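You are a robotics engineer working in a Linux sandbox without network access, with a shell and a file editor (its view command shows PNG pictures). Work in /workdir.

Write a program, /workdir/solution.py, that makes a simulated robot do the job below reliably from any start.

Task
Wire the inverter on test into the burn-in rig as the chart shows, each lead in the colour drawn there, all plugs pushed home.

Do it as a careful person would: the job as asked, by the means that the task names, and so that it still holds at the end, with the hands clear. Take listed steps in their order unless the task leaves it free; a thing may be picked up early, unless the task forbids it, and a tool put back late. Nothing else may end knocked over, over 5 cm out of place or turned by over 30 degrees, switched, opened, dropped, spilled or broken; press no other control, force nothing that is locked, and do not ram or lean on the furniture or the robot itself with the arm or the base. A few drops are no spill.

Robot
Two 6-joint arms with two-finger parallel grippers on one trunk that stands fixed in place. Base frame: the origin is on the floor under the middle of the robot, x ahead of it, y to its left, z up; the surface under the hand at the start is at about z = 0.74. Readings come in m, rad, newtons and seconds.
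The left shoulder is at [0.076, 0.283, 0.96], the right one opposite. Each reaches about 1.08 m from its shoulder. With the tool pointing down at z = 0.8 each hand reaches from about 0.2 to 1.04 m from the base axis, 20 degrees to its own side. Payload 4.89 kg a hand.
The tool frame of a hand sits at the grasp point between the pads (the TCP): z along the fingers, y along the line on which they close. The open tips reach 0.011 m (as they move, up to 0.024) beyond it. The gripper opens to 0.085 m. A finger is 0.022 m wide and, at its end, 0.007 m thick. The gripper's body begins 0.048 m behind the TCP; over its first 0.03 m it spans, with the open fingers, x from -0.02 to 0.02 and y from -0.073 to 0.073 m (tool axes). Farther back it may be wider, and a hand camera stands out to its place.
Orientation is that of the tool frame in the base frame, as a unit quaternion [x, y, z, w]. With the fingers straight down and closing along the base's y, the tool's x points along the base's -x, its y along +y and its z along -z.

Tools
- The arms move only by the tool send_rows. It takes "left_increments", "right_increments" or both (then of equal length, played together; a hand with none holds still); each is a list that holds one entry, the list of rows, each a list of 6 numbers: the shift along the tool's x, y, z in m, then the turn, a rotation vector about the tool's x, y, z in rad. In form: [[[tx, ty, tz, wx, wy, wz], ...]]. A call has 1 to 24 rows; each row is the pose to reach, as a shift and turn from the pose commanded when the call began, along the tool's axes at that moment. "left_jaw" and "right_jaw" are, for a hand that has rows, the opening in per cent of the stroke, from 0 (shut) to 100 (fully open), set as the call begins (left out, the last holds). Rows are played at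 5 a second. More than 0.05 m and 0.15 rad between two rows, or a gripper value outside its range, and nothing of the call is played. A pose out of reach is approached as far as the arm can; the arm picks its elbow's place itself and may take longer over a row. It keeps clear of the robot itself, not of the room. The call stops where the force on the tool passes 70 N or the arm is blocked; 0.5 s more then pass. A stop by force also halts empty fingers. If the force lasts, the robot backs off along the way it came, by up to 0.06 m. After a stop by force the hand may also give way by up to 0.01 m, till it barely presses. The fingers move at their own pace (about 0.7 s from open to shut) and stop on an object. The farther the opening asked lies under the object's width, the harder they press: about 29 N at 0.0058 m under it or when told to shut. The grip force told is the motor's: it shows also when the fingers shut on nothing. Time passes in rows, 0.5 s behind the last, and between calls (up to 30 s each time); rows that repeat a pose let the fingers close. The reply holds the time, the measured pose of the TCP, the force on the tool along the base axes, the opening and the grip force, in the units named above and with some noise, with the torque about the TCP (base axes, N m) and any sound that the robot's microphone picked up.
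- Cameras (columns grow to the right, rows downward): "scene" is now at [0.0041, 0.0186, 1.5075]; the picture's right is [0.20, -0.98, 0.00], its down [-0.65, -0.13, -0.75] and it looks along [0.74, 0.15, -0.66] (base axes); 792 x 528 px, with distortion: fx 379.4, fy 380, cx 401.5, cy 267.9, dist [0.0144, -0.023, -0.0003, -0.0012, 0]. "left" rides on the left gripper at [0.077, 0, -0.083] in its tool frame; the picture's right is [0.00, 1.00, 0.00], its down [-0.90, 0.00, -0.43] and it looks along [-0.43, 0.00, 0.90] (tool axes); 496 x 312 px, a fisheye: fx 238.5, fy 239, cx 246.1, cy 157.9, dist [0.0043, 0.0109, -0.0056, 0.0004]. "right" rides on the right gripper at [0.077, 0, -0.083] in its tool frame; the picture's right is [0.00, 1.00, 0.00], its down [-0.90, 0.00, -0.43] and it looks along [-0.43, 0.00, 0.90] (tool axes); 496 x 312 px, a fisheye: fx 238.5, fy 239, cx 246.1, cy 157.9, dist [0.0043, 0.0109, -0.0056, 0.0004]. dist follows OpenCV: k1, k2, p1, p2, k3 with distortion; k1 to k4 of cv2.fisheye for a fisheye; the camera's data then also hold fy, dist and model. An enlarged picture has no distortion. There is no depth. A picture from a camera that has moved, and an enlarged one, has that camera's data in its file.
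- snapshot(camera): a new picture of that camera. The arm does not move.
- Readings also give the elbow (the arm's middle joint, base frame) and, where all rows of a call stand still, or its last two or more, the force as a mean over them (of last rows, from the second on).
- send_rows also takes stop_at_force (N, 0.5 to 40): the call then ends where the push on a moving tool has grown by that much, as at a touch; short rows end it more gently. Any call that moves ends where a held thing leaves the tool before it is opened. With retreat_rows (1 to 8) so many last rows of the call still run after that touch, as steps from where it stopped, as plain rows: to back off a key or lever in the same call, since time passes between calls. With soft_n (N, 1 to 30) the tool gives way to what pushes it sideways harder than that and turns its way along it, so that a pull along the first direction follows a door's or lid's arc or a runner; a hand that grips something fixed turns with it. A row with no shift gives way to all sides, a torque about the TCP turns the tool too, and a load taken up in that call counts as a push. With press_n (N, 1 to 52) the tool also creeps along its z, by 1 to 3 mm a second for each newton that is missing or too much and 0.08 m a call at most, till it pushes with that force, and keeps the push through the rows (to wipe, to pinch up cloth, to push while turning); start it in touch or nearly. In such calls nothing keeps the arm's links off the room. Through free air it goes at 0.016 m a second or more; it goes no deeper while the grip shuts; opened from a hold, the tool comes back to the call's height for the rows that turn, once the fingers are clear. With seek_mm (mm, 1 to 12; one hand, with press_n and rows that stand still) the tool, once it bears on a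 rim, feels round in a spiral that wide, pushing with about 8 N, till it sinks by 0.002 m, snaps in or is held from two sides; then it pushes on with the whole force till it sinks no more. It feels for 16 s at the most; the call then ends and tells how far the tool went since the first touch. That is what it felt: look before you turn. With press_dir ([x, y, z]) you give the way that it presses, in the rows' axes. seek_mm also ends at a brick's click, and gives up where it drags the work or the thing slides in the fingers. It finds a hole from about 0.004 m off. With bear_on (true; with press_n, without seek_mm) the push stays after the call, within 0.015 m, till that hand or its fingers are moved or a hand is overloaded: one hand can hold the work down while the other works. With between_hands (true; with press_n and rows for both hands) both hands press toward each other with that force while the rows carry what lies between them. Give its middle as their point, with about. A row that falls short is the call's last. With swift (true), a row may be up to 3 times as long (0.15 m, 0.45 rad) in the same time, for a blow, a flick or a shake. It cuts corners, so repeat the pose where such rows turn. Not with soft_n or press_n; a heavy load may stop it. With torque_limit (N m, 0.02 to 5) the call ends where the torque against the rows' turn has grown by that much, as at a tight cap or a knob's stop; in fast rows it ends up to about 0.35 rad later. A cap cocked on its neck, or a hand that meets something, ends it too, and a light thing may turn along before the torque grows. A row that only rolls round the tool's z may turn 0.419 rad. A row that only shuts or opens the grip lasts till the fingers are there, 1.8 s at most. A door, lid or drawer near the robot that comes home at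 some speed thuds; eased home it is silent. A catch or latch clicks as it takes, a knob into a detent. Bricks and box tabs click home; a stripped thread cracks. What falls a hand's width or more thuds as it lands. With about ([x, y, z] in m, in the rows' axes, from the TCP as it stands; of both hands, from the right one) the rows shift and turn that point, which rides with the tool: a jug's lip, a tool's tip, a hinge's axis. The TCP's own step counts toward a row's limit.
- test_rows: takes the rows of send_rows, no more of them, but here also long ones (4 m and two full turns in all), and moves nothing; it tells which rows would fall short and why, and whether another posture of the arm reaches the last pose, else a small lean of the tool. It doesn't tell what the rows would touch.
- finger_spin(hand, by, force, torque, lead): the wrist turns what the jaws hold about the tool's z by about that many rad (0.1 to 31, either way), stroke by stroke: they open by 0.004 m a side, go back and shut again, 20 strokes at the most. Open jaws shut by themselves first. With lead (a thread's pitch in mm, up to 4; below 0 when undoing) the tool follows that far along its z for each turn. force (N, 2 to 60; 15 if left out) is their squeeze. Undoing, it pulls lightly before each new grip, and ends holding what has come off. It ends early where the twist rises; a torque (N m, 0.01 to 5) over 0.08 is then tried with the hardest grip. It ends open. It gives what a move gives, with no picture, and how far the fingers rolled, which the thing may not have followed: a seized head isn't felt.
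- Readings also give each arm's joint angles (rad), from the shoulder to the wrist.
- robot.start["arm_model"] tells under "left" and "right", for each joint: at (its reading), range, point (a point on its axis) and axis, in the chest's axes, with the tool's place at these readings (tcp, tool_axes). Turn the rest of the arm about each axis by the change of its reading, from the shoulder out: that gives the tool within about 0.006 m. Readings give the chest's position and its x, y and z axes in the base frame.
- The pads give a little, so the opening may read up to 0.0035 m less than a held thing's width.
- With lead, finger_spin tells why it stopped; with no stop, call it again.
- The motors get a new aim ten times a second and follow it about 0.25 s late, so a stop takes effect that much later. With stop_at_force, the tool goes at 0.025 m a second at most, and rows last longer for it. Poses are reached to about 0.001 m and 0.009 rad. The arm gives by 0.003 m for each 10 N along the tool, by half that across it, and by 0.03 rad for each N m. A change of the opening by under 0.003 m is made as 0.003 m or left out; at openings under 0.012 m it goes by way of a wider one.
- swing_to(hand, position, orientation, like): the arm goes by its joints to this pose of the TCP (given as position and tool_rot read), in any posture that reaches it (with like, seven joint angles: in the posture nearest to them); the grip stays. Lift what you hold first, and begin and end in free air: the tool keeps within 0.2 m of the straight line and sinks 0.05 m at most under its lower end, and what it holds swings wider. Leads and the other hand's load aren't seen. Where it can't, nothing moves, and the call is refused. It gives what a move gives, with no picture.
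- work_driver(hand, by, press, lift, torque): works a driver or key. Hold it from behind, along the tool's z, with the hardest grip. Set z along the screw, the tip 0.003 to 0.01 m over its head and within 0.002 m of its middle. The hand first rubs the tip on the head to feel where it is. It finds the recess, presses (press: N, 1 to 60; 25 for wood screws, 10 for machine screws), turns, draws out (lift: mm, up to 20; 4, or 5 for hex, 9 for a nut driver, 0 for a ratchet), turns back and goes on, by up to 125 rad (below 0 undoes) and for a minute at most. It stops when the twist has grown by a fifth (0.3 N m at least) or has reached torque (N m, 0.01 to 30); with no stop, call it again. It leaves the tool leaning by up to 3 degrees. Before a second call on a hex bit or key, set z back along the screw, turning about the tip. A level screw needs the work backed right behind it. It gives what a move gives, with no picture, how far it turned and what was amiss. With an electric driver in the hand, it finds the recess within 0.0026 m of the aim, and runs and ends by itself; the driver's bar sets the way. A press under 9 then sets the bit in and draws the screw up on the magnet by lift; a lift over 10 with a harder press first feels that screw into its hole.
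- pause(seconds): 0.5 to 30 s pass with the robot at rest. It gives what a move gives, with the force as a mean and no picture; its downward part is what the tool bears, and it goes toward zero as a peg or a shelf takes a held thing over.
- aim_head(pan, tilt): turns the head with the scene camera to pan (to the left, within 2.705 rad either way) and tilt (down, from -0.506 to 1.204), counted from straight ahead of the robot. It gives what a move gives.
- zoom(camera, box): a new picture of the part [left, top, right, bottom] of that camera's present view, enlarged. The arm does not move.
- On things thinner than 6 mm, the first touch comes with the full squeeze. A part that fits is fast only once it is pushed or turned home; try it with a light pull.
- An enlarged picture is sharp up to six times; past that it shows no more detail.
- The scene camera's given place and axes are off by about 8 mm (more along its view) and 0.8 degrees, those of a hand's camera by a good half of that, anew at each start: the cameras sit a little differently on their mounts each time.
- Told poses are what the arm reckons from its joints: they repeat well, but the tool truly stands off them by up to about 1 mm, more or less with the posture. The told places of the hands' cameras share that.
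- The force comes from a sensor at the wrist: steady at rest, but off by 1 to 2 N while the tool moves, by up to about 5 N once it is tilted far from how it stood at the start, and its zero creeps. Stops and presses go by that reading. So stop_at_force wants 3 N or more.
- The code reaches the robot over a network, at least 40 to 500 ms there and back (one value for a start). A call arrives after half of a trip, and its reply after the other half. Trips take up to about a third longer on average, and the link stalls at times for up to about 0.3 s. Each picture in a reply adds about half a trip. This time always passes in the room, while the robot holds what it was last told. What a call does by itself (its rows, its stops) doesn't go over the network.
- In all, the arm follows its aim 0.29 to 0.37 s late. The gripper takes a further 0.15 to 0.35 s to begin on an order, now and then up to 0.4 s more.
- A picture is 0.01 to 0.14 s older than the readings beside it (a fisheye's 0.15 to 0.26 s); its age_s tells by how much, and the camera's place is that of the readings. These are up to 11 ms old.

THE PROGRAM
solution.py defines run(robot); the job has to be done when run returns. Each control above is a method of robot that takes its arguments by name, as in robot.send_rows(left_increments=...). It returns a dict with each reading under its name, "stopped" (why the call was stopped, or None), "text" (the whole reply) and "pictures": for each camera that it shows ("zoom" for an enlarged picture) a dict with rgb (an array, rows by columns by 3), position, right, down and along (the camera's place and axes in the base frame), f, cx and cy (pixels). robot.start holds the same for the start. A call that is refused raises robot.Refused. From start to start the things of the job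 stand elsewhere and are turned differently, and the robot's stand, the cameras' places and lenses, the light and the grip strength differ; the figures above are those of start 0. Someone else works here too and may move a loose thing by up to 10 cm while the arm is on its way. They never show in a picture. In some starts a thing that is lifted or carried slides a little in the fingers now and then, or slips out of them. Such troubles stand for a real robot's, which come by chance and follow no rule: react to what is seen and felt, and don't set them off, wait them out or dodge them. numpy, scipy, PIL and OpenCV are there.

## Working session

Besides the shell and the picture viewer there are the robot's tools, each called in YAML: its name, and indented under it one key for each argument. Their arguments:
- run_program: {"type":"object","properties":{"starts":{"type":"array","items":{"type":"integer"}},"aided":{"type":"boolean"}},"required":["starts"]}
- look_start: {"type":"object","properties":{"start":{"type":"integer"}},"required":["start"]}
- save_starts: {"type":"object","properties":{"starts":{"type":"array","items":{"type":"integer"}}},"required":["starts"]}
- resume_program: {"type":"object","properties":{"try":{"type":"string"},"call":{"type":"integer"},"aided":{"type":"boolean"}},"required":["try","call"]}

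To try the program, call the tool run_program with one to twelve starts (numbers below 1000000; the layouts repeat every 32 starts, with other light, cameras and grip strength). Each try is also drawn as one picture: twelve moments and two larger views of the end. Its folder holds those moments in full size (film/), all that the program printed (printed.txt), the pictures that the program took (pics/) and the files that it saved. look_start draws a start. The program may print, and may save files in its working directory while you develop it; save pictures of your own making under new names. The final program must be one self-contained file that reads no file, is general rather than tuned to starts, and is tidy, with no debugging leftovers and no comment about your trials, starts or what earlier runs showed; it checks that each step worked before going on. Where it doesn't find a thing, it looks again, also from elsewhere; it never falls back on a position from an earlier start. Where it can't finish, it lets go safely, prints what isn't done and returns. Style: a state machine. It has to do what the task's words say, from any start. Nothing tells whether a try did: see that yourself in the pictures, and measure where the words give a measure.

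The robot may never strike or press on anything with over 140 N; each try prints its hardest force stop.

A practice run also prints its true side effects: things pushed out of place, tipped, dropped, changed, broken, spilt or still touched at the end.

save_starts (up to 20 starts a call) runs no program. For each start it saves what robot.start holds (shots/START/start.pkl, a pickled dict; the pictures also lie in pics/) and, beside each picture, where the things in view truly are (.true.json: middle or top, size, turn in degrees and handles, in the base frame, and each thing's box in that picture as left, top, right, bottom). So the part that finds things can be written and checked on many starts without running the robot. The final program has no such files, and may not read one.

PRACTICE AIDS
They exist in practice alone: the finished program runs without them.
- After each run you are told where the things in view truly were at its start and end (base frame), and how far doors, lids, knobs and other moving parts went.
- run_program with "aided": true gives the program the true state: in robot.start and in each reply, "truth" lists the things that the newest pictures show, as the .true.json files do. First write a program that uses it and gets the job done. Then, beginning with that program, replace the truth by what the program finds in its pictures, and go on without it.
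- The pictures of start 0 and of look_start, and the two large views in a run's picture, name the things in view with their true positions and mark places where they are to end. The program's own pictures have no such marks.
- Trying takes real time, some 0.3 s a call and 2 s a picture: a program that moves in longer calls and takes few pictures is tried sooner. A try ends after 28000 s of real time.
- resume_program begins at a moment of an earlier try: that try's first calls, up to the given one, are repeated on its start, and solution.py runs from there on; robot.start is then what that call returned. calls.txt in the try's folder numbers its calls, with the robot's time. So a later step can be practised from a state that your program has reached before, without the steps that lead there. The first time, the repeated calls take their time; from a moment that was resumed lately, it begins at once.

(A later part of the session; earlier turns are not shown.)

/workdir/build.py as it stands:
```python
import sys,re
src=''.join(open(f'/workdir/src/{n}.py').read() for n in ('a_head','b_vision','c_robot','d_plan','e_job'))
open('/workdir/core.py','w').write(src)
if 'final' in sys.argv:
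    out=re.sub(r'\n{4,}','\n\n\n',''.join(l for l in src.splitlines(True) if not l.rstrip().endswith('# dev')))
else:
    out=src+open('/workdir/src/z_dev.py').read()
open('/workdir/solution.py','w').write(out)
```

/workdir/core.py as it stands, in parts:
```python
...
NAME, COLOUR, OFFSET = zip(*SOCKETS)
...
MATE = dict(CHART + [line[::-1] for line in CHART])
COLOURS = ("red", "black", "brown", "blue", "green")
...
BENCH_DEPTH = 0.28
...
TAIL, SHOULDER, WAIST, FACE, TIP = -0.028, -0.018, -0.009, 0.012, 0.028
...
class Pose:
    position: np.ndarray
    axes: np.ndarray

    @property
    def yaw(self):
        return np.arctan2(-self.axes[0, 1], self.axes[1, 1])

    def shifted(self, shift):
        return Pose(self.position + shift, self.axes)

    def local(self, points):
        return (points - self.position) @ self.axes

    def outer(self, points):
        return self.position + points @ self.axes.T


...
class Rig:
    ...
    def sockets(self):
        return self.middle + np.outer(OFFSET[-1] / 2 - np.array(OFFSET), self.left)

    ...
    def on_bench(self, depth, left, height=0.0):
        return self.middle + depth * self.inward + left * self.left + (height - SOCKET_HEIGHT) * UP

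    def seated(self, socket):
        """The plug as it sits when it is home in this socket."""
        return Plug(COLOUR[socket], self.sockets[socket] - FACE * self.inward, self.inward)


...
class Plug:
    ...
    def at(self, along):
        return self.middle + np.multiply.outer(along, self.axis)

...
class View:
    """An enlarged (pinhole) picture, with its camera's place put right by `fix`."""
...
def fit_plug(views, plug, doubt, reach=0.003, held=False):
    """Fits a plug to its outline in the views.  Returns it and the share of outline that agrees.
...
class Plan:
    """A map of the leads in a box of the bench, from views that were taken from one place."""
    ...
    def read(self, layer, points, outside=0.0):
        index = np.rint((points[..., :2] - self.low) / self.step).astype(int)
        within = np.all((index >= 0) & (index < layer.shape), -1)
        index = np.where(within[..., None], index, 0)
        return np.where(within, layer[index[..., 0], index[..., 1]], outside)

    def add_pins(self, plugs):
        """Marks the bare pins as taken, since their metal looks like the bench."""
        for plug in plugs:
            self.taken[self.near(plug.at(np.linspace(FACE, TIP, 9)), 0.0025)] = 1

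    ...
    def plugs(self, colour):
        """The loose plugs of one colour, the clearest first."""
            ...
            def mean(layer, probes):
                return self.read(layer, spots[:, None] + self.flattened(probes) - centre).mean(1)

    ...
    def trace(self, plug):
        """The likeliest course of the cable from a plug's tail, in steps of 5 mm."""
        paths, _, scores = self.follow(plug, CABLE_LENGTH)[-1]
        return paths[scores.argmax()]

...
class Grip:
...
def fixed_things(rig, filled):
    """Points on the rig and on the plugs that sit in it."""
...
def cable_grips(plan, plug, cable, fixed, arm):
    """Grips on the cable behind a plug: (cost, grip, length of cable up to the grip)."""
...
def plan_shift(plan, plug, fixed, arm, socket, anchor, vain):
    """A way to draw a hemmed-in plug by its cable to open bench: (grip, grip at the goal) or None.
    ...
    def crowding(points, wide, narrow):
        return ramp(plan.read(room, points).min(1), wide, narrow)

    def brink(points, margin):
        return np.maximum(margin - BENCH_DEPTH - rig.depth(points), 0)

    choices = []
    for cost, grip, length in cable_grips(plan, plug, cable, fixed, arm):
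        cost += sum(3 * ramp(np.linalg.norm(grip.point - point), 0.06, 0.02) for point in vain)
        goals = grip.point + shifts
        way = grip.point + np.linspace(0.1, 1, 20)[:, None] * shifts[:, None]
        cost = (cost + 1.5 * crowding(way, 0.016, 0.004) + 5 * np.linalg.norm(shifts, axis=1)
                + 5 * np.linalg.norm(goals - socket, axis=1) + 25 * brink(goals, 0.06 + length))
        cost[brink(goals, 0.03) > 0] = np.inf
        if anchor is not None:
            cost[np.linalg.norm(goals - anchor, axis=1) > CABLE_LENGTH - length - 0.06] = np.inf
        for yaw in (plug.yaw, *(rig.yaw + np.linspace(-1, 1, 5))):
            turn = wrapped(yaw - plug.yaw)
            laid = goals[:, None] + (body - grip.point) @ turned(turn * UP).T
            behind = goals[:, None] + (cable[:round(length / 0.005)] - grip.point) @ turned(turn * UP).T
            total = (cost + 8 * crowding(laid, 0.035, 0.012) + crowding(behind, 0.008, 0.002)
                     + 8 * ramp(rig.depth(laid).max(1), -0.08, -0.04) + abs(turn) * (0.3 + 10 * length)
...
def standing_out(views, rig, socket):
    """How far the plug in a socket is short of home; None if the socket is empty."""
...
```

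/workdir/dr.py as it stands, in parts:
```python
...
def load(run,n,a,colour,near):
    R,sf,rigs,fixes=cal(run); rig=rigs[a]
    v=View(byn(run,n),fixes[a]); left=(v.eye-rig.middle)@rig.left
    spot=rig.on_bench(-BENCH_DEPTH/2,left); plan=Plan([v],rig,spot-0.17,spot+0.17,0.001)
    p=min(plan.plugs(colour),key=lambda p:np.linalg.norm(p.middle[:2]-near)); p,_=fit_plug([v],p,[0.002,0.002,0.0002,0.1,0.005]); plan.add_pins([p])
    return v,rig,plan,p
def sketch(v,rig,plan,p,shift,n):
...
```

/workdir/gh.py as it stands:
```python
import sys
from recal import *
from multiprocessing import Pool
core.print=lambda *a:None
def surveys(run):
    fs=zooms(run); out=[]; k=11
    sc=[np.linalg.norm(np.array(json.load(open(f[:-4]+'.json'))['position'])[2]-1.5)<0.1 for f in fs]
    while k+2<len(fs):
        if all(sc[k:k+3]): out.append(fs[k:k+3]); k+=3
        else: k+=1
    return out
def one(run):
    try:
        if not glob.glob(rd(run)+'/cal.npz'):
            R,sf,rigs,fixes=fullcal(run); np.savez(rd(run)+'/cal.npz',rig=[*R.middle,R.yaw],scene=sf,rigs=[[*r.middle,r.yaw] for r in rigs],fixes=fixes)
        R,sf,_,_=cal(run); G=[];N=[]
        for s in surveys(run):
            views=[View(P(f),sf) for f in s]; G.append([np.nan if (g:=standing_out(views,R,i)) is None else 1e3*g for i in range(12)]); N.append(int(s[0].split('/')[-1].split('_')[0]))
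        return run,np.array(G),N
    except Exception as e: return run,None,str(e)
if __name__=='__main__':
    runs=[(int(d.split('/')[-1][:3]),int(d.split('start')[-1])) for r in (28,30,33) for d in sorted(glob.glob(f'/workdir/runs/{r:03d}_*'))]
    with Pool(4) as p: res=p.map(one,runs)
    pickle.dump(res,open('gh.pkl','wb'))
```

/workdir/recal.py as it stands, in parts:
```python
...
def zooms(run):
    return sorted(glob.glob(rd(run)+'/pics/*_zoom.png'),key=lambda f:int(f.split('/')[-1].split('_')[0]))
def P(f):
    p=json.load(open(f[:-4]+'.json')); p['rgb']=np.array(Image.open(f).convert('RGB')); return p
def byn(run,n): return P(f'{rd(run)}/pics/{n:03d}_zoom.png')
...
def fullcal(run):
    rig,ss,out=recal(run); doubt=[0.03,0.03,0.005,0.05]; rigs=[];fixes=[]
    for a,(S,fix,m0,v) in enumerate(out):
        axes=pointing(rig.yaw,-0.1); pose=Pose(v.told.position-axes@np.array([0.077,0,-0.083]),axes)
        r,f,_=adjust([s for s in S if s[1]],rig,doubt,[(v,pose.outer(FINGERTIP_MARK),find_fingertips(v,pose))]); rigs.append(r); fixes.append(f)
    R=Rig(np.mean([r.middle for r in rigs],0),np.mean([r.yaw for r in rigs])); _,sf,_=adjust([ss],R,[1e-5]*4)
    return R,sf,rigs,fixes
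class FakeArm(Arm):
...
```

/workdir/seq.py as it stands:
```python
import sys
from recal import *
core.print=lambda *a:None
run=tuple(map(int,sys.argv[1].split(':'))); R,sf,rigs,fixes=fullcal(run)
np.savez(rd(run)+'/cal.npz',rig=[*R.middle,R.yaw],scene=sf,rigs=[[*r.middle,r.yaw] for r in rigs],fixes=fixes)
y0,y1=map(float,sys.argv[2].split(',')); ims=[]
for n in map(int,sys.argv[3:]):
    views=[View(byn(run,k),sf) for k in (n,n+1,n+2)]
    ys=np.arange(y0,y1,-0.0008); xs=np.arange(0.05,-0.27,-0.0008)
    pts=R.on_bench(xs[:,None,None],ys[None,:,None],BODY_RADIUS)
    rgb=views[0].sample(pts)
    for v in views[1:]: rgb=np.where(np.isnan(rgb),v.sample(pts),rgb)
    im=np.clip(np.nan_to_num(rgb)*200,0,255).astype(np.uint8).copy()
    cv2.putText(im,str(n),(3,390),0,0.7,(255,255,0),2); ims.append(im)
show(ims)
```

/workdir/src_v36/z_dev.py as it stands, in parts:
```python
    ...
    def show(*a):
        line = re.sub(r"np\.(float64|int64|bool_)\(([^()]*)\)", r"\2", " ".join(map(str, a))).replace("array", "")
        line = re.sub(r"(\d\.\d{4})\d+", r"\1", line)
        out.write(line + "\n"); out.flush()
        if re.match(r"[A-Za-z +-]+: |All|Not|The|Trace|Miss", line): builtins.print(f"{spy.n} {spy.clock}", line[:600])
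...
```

View /workdir/v/a.png

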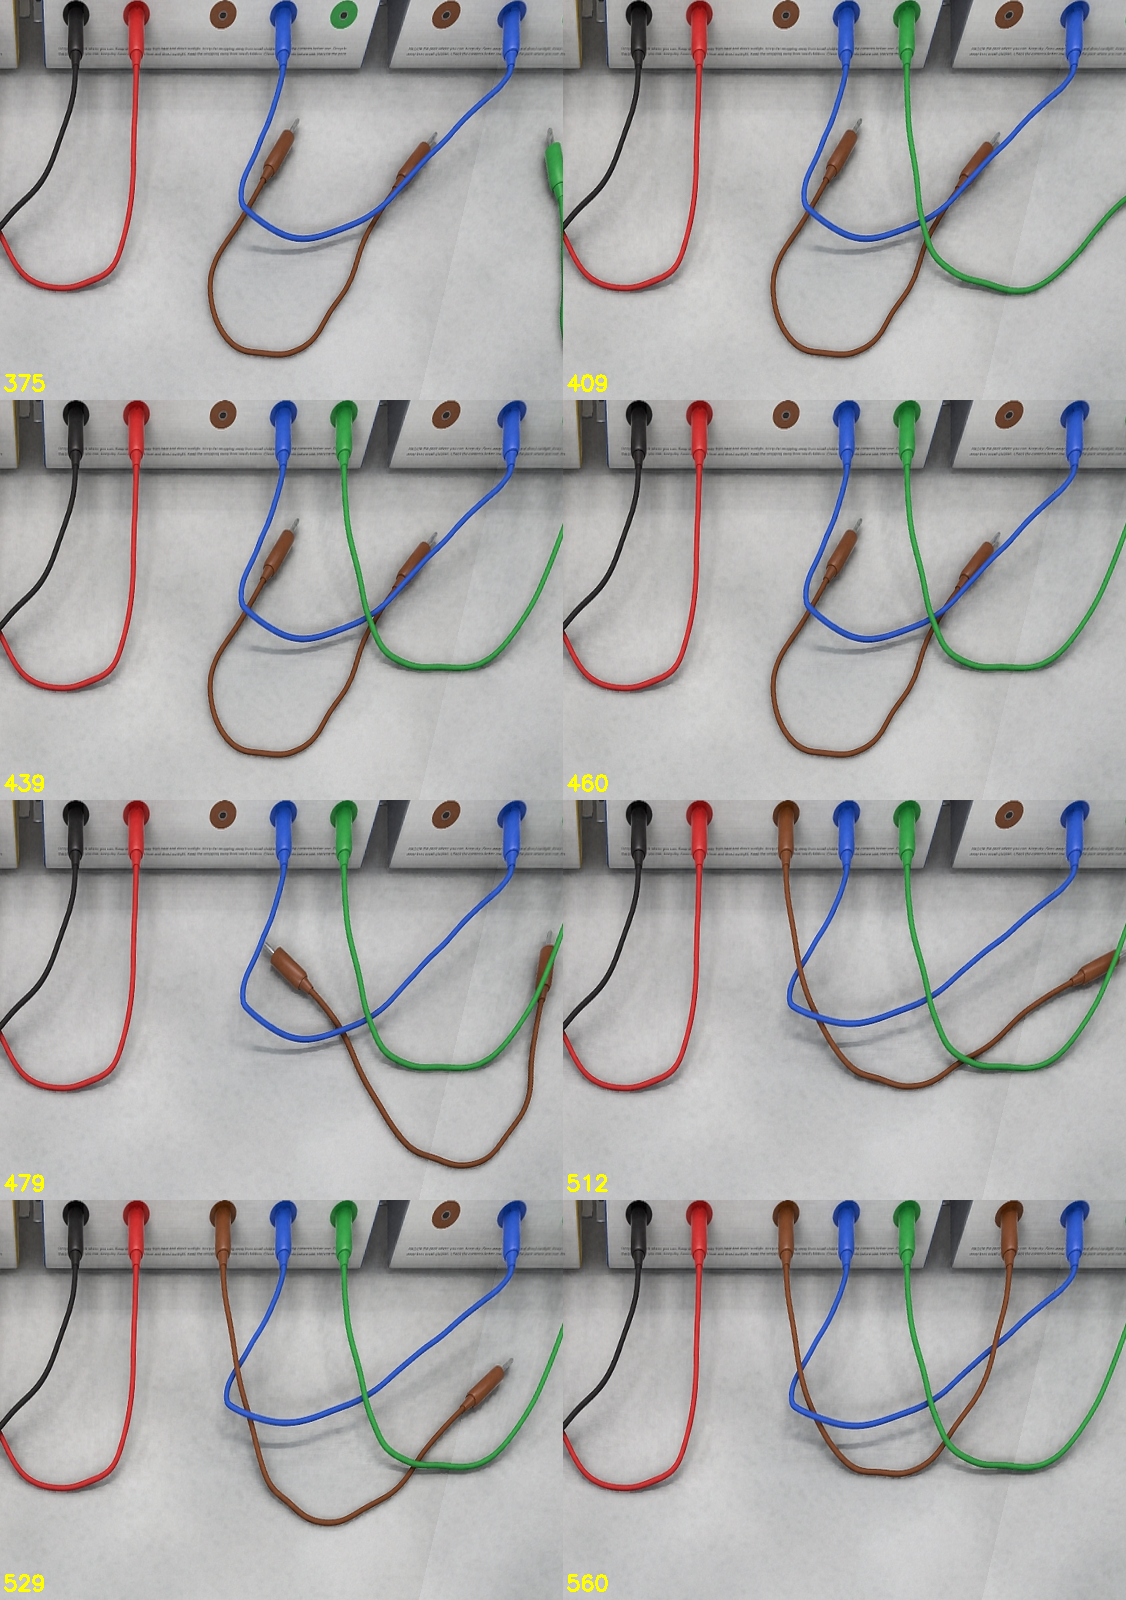

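```bash
cd /workdir; cmp solution.py final_e.py && echo same; sed -n 222,275p runs/036_start144/calls.txt | awk '{printf "%s:%s:%s ", $1,$2,substr($4,1,2)}'; echo; python seq.py 36:144 0.12,-0.33 227 246 280 311 && cp v/a.png v/b.png && python - <<'E'
from recal import *
a=np.array(Image.open('v/b.png').convert('RGB')); ims=[a]
for n in (285,288): ims.append(byn((36,144),n)['rgb'])
ims.append(cv2.resize(np.array(Image.open('runs/036_start144/film/07_506s.png').convert('RGB')),None,fx=0.7,fy=0.7))
show(ims)
E
```

```text
same
222:527.2:se 223:528.5:se 224:529.6:pa 225:529.6:zo 226:531.3:se 227:532.3:se 228:533.4:se 229:536.3:se 230:537.6:se 231:538.9:se 232:540.1:se 233:541.4:se 234:542.7:se 235:544.4:se 236:545.8:se 237:547.1:se 238:548.8:se 239:555.3:se 240:576.8:se 241:576.9:zo 242:577.0:zo 243:577.1:zo 244:583.3:se 245:584.4:pa 246:584.4:zo 247:586.5:se 248:587.5:pa 249:587.6:zo 250:591.1:se 251:594.3:se 252:596.2:se 253:600.6:se 254:602.9:se 255:604.6:se 256:606.3:se 257:607.9:se 258:610.8:se 259:612.4:se 260:615.0:se 261:616.2:se 262:618.0:se 263:619.7:se 264:621.0:se 265:622.7:se 266:624.0:se 267:626.1:se 268:634.5:se 269:655.6:se 270:655.7:zo 271:655.8:zo 272:655.9:zo 273:663.5:se 274:664.5:pa 275:664.6:zo 
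```

View /workdir/v/a.png

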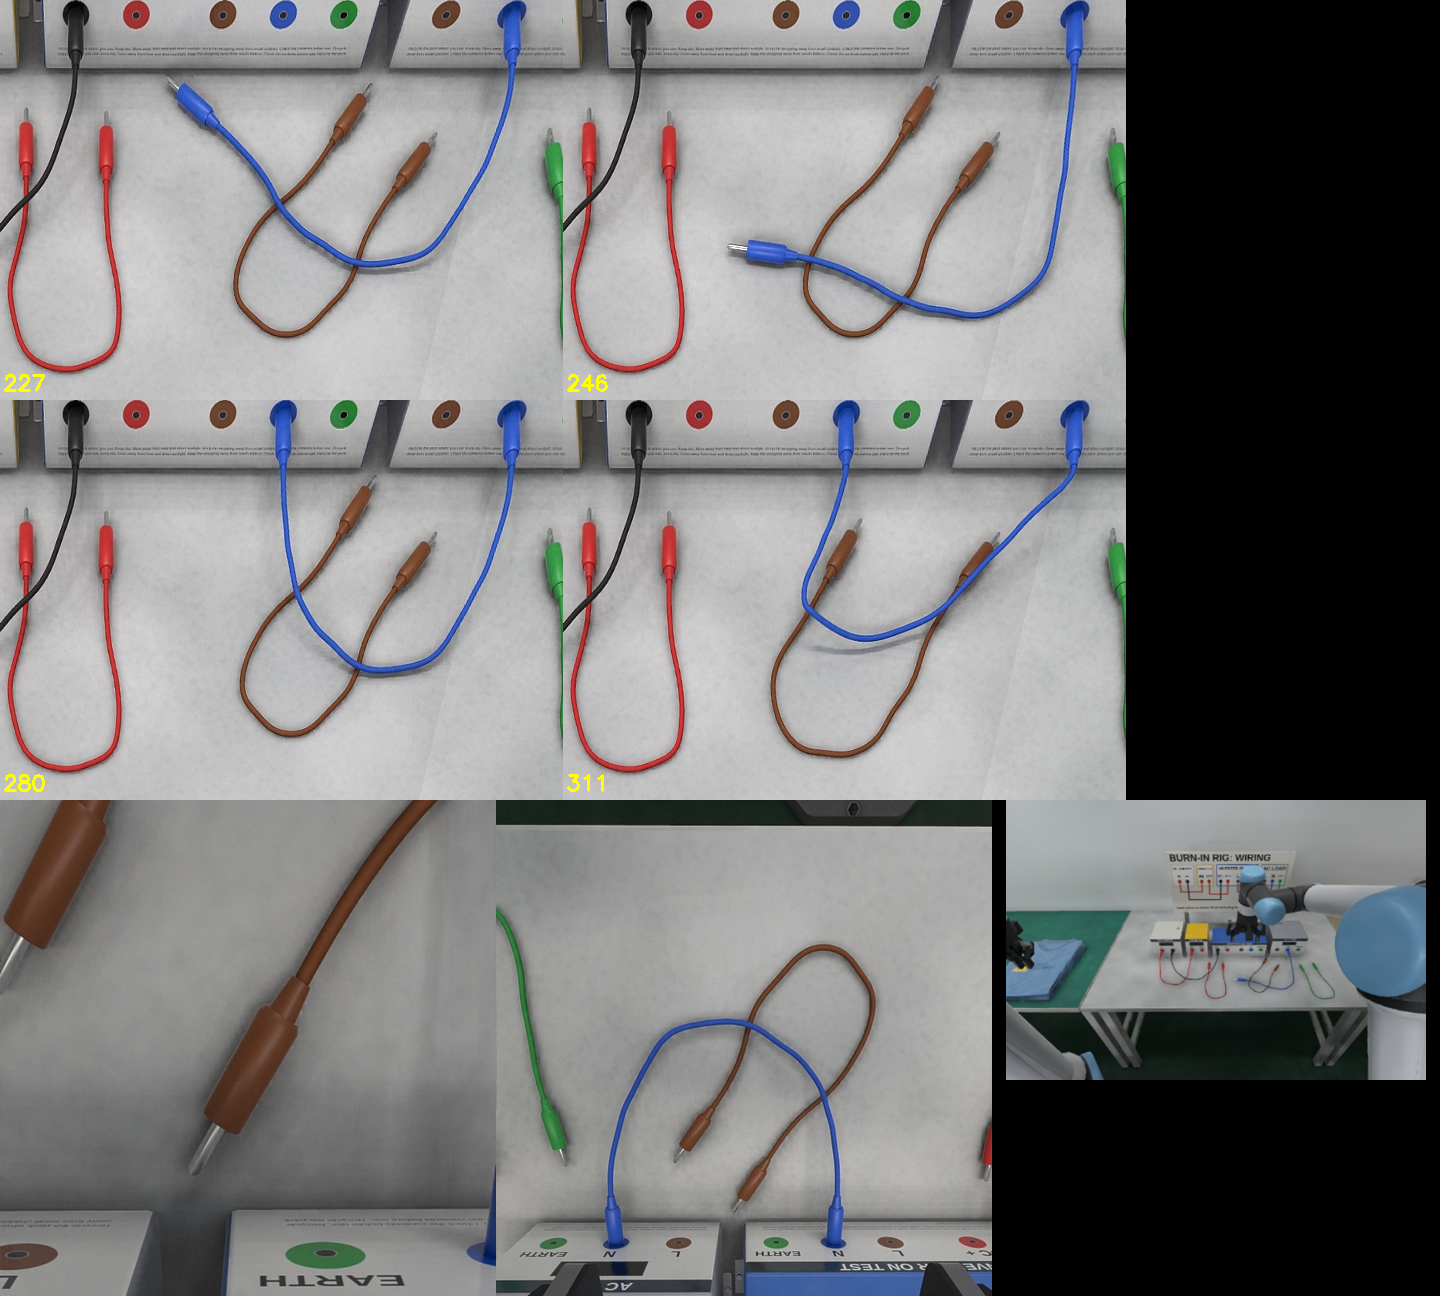

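```bash
cd /workdir && cat > dr2.py <<'E'
from dr import *
run=(36,144)
v,rig,plan,p=load(run,288,1,'brown',[0.742,-0.21])
filled={0,1,2,4,7,10}
s=plan_shift(plan,p,fixed_things(rig,filled),FakeArm(1),rig.sockets[6],None,[])
print([(round(float(c),2),round(l,3),round(float(g.yaw),2)) for c,g,l in cable_grips(plan,p,plan.trace(p)[:30],fixed_things(rig,filled),FakeArm(1))])
show([sketch(v,rig,plan,p,s,288)])
E
python - <<'E'
import subprocess
src=''.join(open(f'/workdir/src/{n}.py').read() for n in ('a_head','b_vision','c_robot','d_plan','e_job')); open('/workdir/core.py','w').write(src)
E
python dr2.py; sed -n 235,268p runs/036_start144/calls.txt | cut -c1-200 | head -5; grep -c "hangs on the hand" runs/0{16,17,21,24,28,30,33,36}_*/printed.txt | grep -v ":0"
```

```text
shift plan 3.57 Grip(point=array([ 0.6998, -0.1834,  0.7475]), yaw=np.float64(-0.6769047868071462), tilt=0.0, opening=0.018, entry=None) Grip(point=array([ 0.6298, -0.0734,  0.7475]), yaw=np.float64(-0.6222964907549332), tilt=0.0, opening=0.018, entry=None)
[(0.59, 0.03, -0.68), (0.75, 0.04, -0.75), (2.63, 0.05, -0.8), (2.94, 0.05, 2.34), (20.24, 0.06, -0.83), (20.53, 0.06, 2.31), (21.18, 0.07, -0.8), (21.49, 0.07, 2.34), (7.61, 0.08, -0.7), (7.96, 0.08, 2.44), (1.46, 0.09, -0.57), (1.86, 0.09, 2.57), (1.6, 0.1, -0.51), (2.03, 0.1, 2.63), (1.74, 0.11, -0.45), (2.19, 0.11, 2.69), (1.87, 0.12, -0.34), (2.36, 0.12, 2.8)]
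235 544.4 s send_rows
236 545.8 s send_rows
237 547.1 s send_rows
238 548.8 s send_rows
239 555.3 s send_rows
runs/028_start68/printed.txt:3
runs/036_start144/printed.txt:4
```

View /workdir/v/a.png

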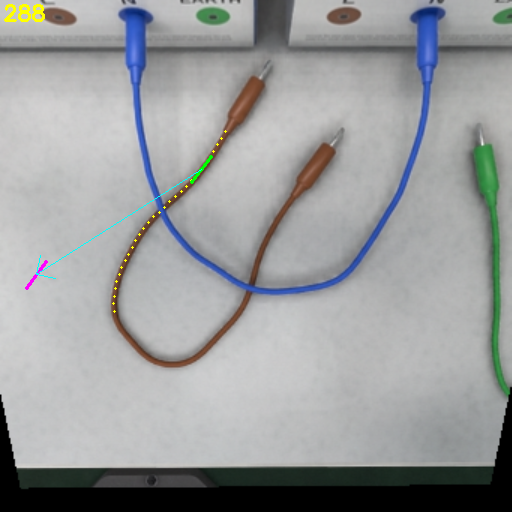

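```bash
cd /workdir && python - <<'E'
p='src/d_plan.py'; s=open(p).read()
a='''        cost = (cost + 1.5 * crowding(way, 0.016, 0.004) + 5 * np.linalg.norm(shifts, axis=1)
                + 5 * np.linalg.norm(goals - socket, axis=1) + 25 * brink(goals, 0.06 + length))
'''
b='''        meets = plan.read(room, way) < min(plan.read(room, grip.point) - 0.001, 0.008)
        shoving = np.maximum.accumulate(meets, axis=1).mean(1)
        cost = (cost + 1.5 * crowding(way, 0.016, 0.004) + (5 + 40 * shoving) * np.linalg.norm(shifts, axis=1)
                + 5 * np.linalg.norm(goals - socket, axis=1) + 25 * brink(goals, 0.06 + length))
'''
assert a in s; open(p,'w').write(s.replace(a,b))
src=''.join(open(f'/workdir/src/{n}.py').read() for n in ('a_head','b_vision','c_robot','d_plan','e_job')); open('/workdir/core.py','w').write(src)
E
cat > dr3.py <<'E'
from gh import *
from dr import sketch
import final_e
cv2.setNumThreads(1)
def num(f): return int(f.split('/')[-1].split('_')[0])
def J(f): return json.load(open(f[:-4]+'.json'))
def one(run):
    if not glob.glob(rd(run)+'/cal.npz'):
        R,sf,rigs,fixes=fullcal(run); np.savez(rd(run)+'/cal.npz',rig=[*R.middle,R.yaw],scene=sf,rigs=[[*r.middle,r.yaw] for r in rigs],fixes=fixes)
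    R,sf,rigs,fixes=cal(run); fs=zooms(run); out=[]
    for s in surveys(run):
        k=fs.index(s[2])
        if k+2>=len(fs) or not(0.98<J(fs[k+1])['position'][2]<1.04 and 1.07<J(fs[k+2])['position'][2]<1.13): continue
        j=J(fs[k+1]); spot=np.array(j['position'])[:2]+[0.04,0]
        a=int(spot[1]<0); rig=rigs[a]; v=View(P(fs[k+2]),fixes[a]); c=rig.on_bench(-BENCH_DEPTH/2,(v.eye-rig.middle)@rig.left)
        plan=Plan([v],rig,c-0.17,c+0.17,0.001); ps=[p for col in COLOURS for p in plan.plugs(col)]
        if not ps: continue
        p=min(ps,key=lambda p:np.linalg.norm(p.at(WAIST)[:2]-spot)); p,_=fit_plug([v],p,[0.002,0.002,0.0002,0.1,0.005]); plan.add_pins([q for q in ps])
        views=[View(P(f),sf) for f in s]; filled={i for i in range(12) if standing_out(views,R,i) is not None}
        free=[i for i in range(12) if COLOUR[i]==p.colour and i not in filled]
        if not free: continue
        sock=min(free,key=lambda i:(MATE[i] not in filled,np.linalg.norm(rig.sockets[i]-p.middle)))
        args=(plan,p,fixed_things(rig,filled),FakeArm(a),rig.sockets[sock],rig.seated(MATE[sock]).at(TAIL) if MATE[sock] in filled else None,[])
        o,n=final_e.plan_shift(*args),plan_shift(*args)
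        same=o is not None and n is not None and all(np.linalg.norm(x.point-y.point)<0.025 for x,y in zip(o,n))
        im=None
        if not same:
            im=sketch(v,rig,plan,p,n,f'{run[1]}:{num(fs[k+2])}')
            def px(q):
                i=(q[:2]-plan.low)/plan.step; return (int(1.5*(plan.taken.shape[1]-1-i[1])),int(1.5*(plan.taken.shape[0]-1-i[0])))
            if o: cv2.arrowedLine(im,px(o[0].point),px(o[1].point),(255,140,0),2)
            im=cv2.resize(im,None,fx=0.62,fy=0.62,interpolation=cv2.INTER_AREA)
        out.append(im)
    return out
if __name__=='__main__':
    runs=[(int(d.split('/')[-1][:3]),int(d.split('start')[-1])) for r in (33,36) for d in sorted(glob.glob(f'/workdir/runs/{r:03d}_*')) if 'start123' not in d]
    with Pool(2) as p: res=sum(p.map(one,runs,1),[])
    ims=[i for i in res if i is not None]; print(len(res),len(ims)); show(ims[:15])
E
time timeout 560 python dr3.py
```

```text
53 5
real	1m35.354s
user	2m54.294s
sys	0m1.017s
```

View /workdir/v/a.png

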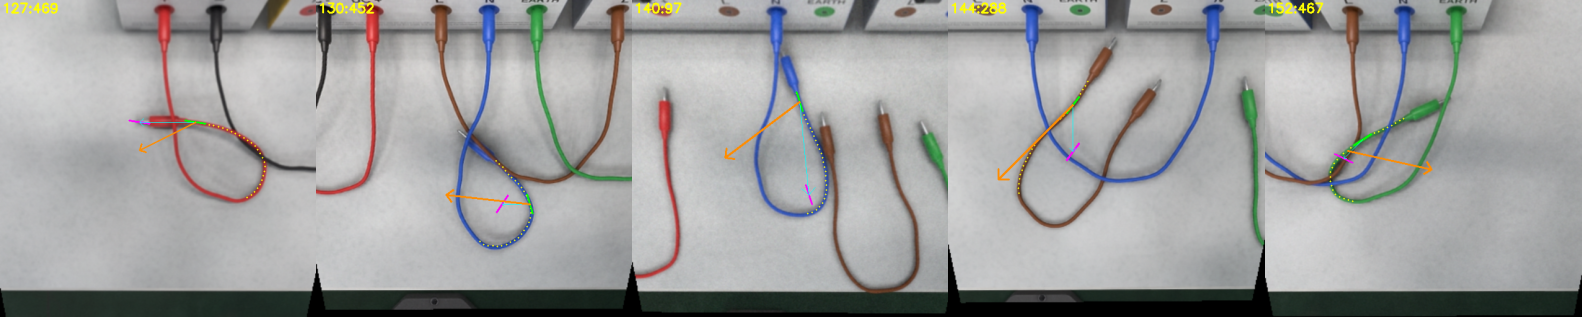

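```bash
cd /workdir && python build.py final && cp solution.py final_f.py && rm -rf src_v37 && cp -r src src_v37 && python lint.py && diff final_e.py final_f.py
```

```text
lint done 1566
964c964,966
<         cost = (cost + 1.5 * crowding(way, 0.016, 0.004) + 5 * np.linalg.norm(shifts, axis=1)
---
>         meets = plan.read(room, way) < min(plan.read(room, grip.point) - 0.001, 0.008)
>         shoving = np.maximum.accumulate(meets, axis=1).mean(1)
>         cost = (cost + 1.5 * crowding(way, 0.016, 0.004) + (5 + 40 * shoving) * np.linalg.norm(shifts, axis=1)
```

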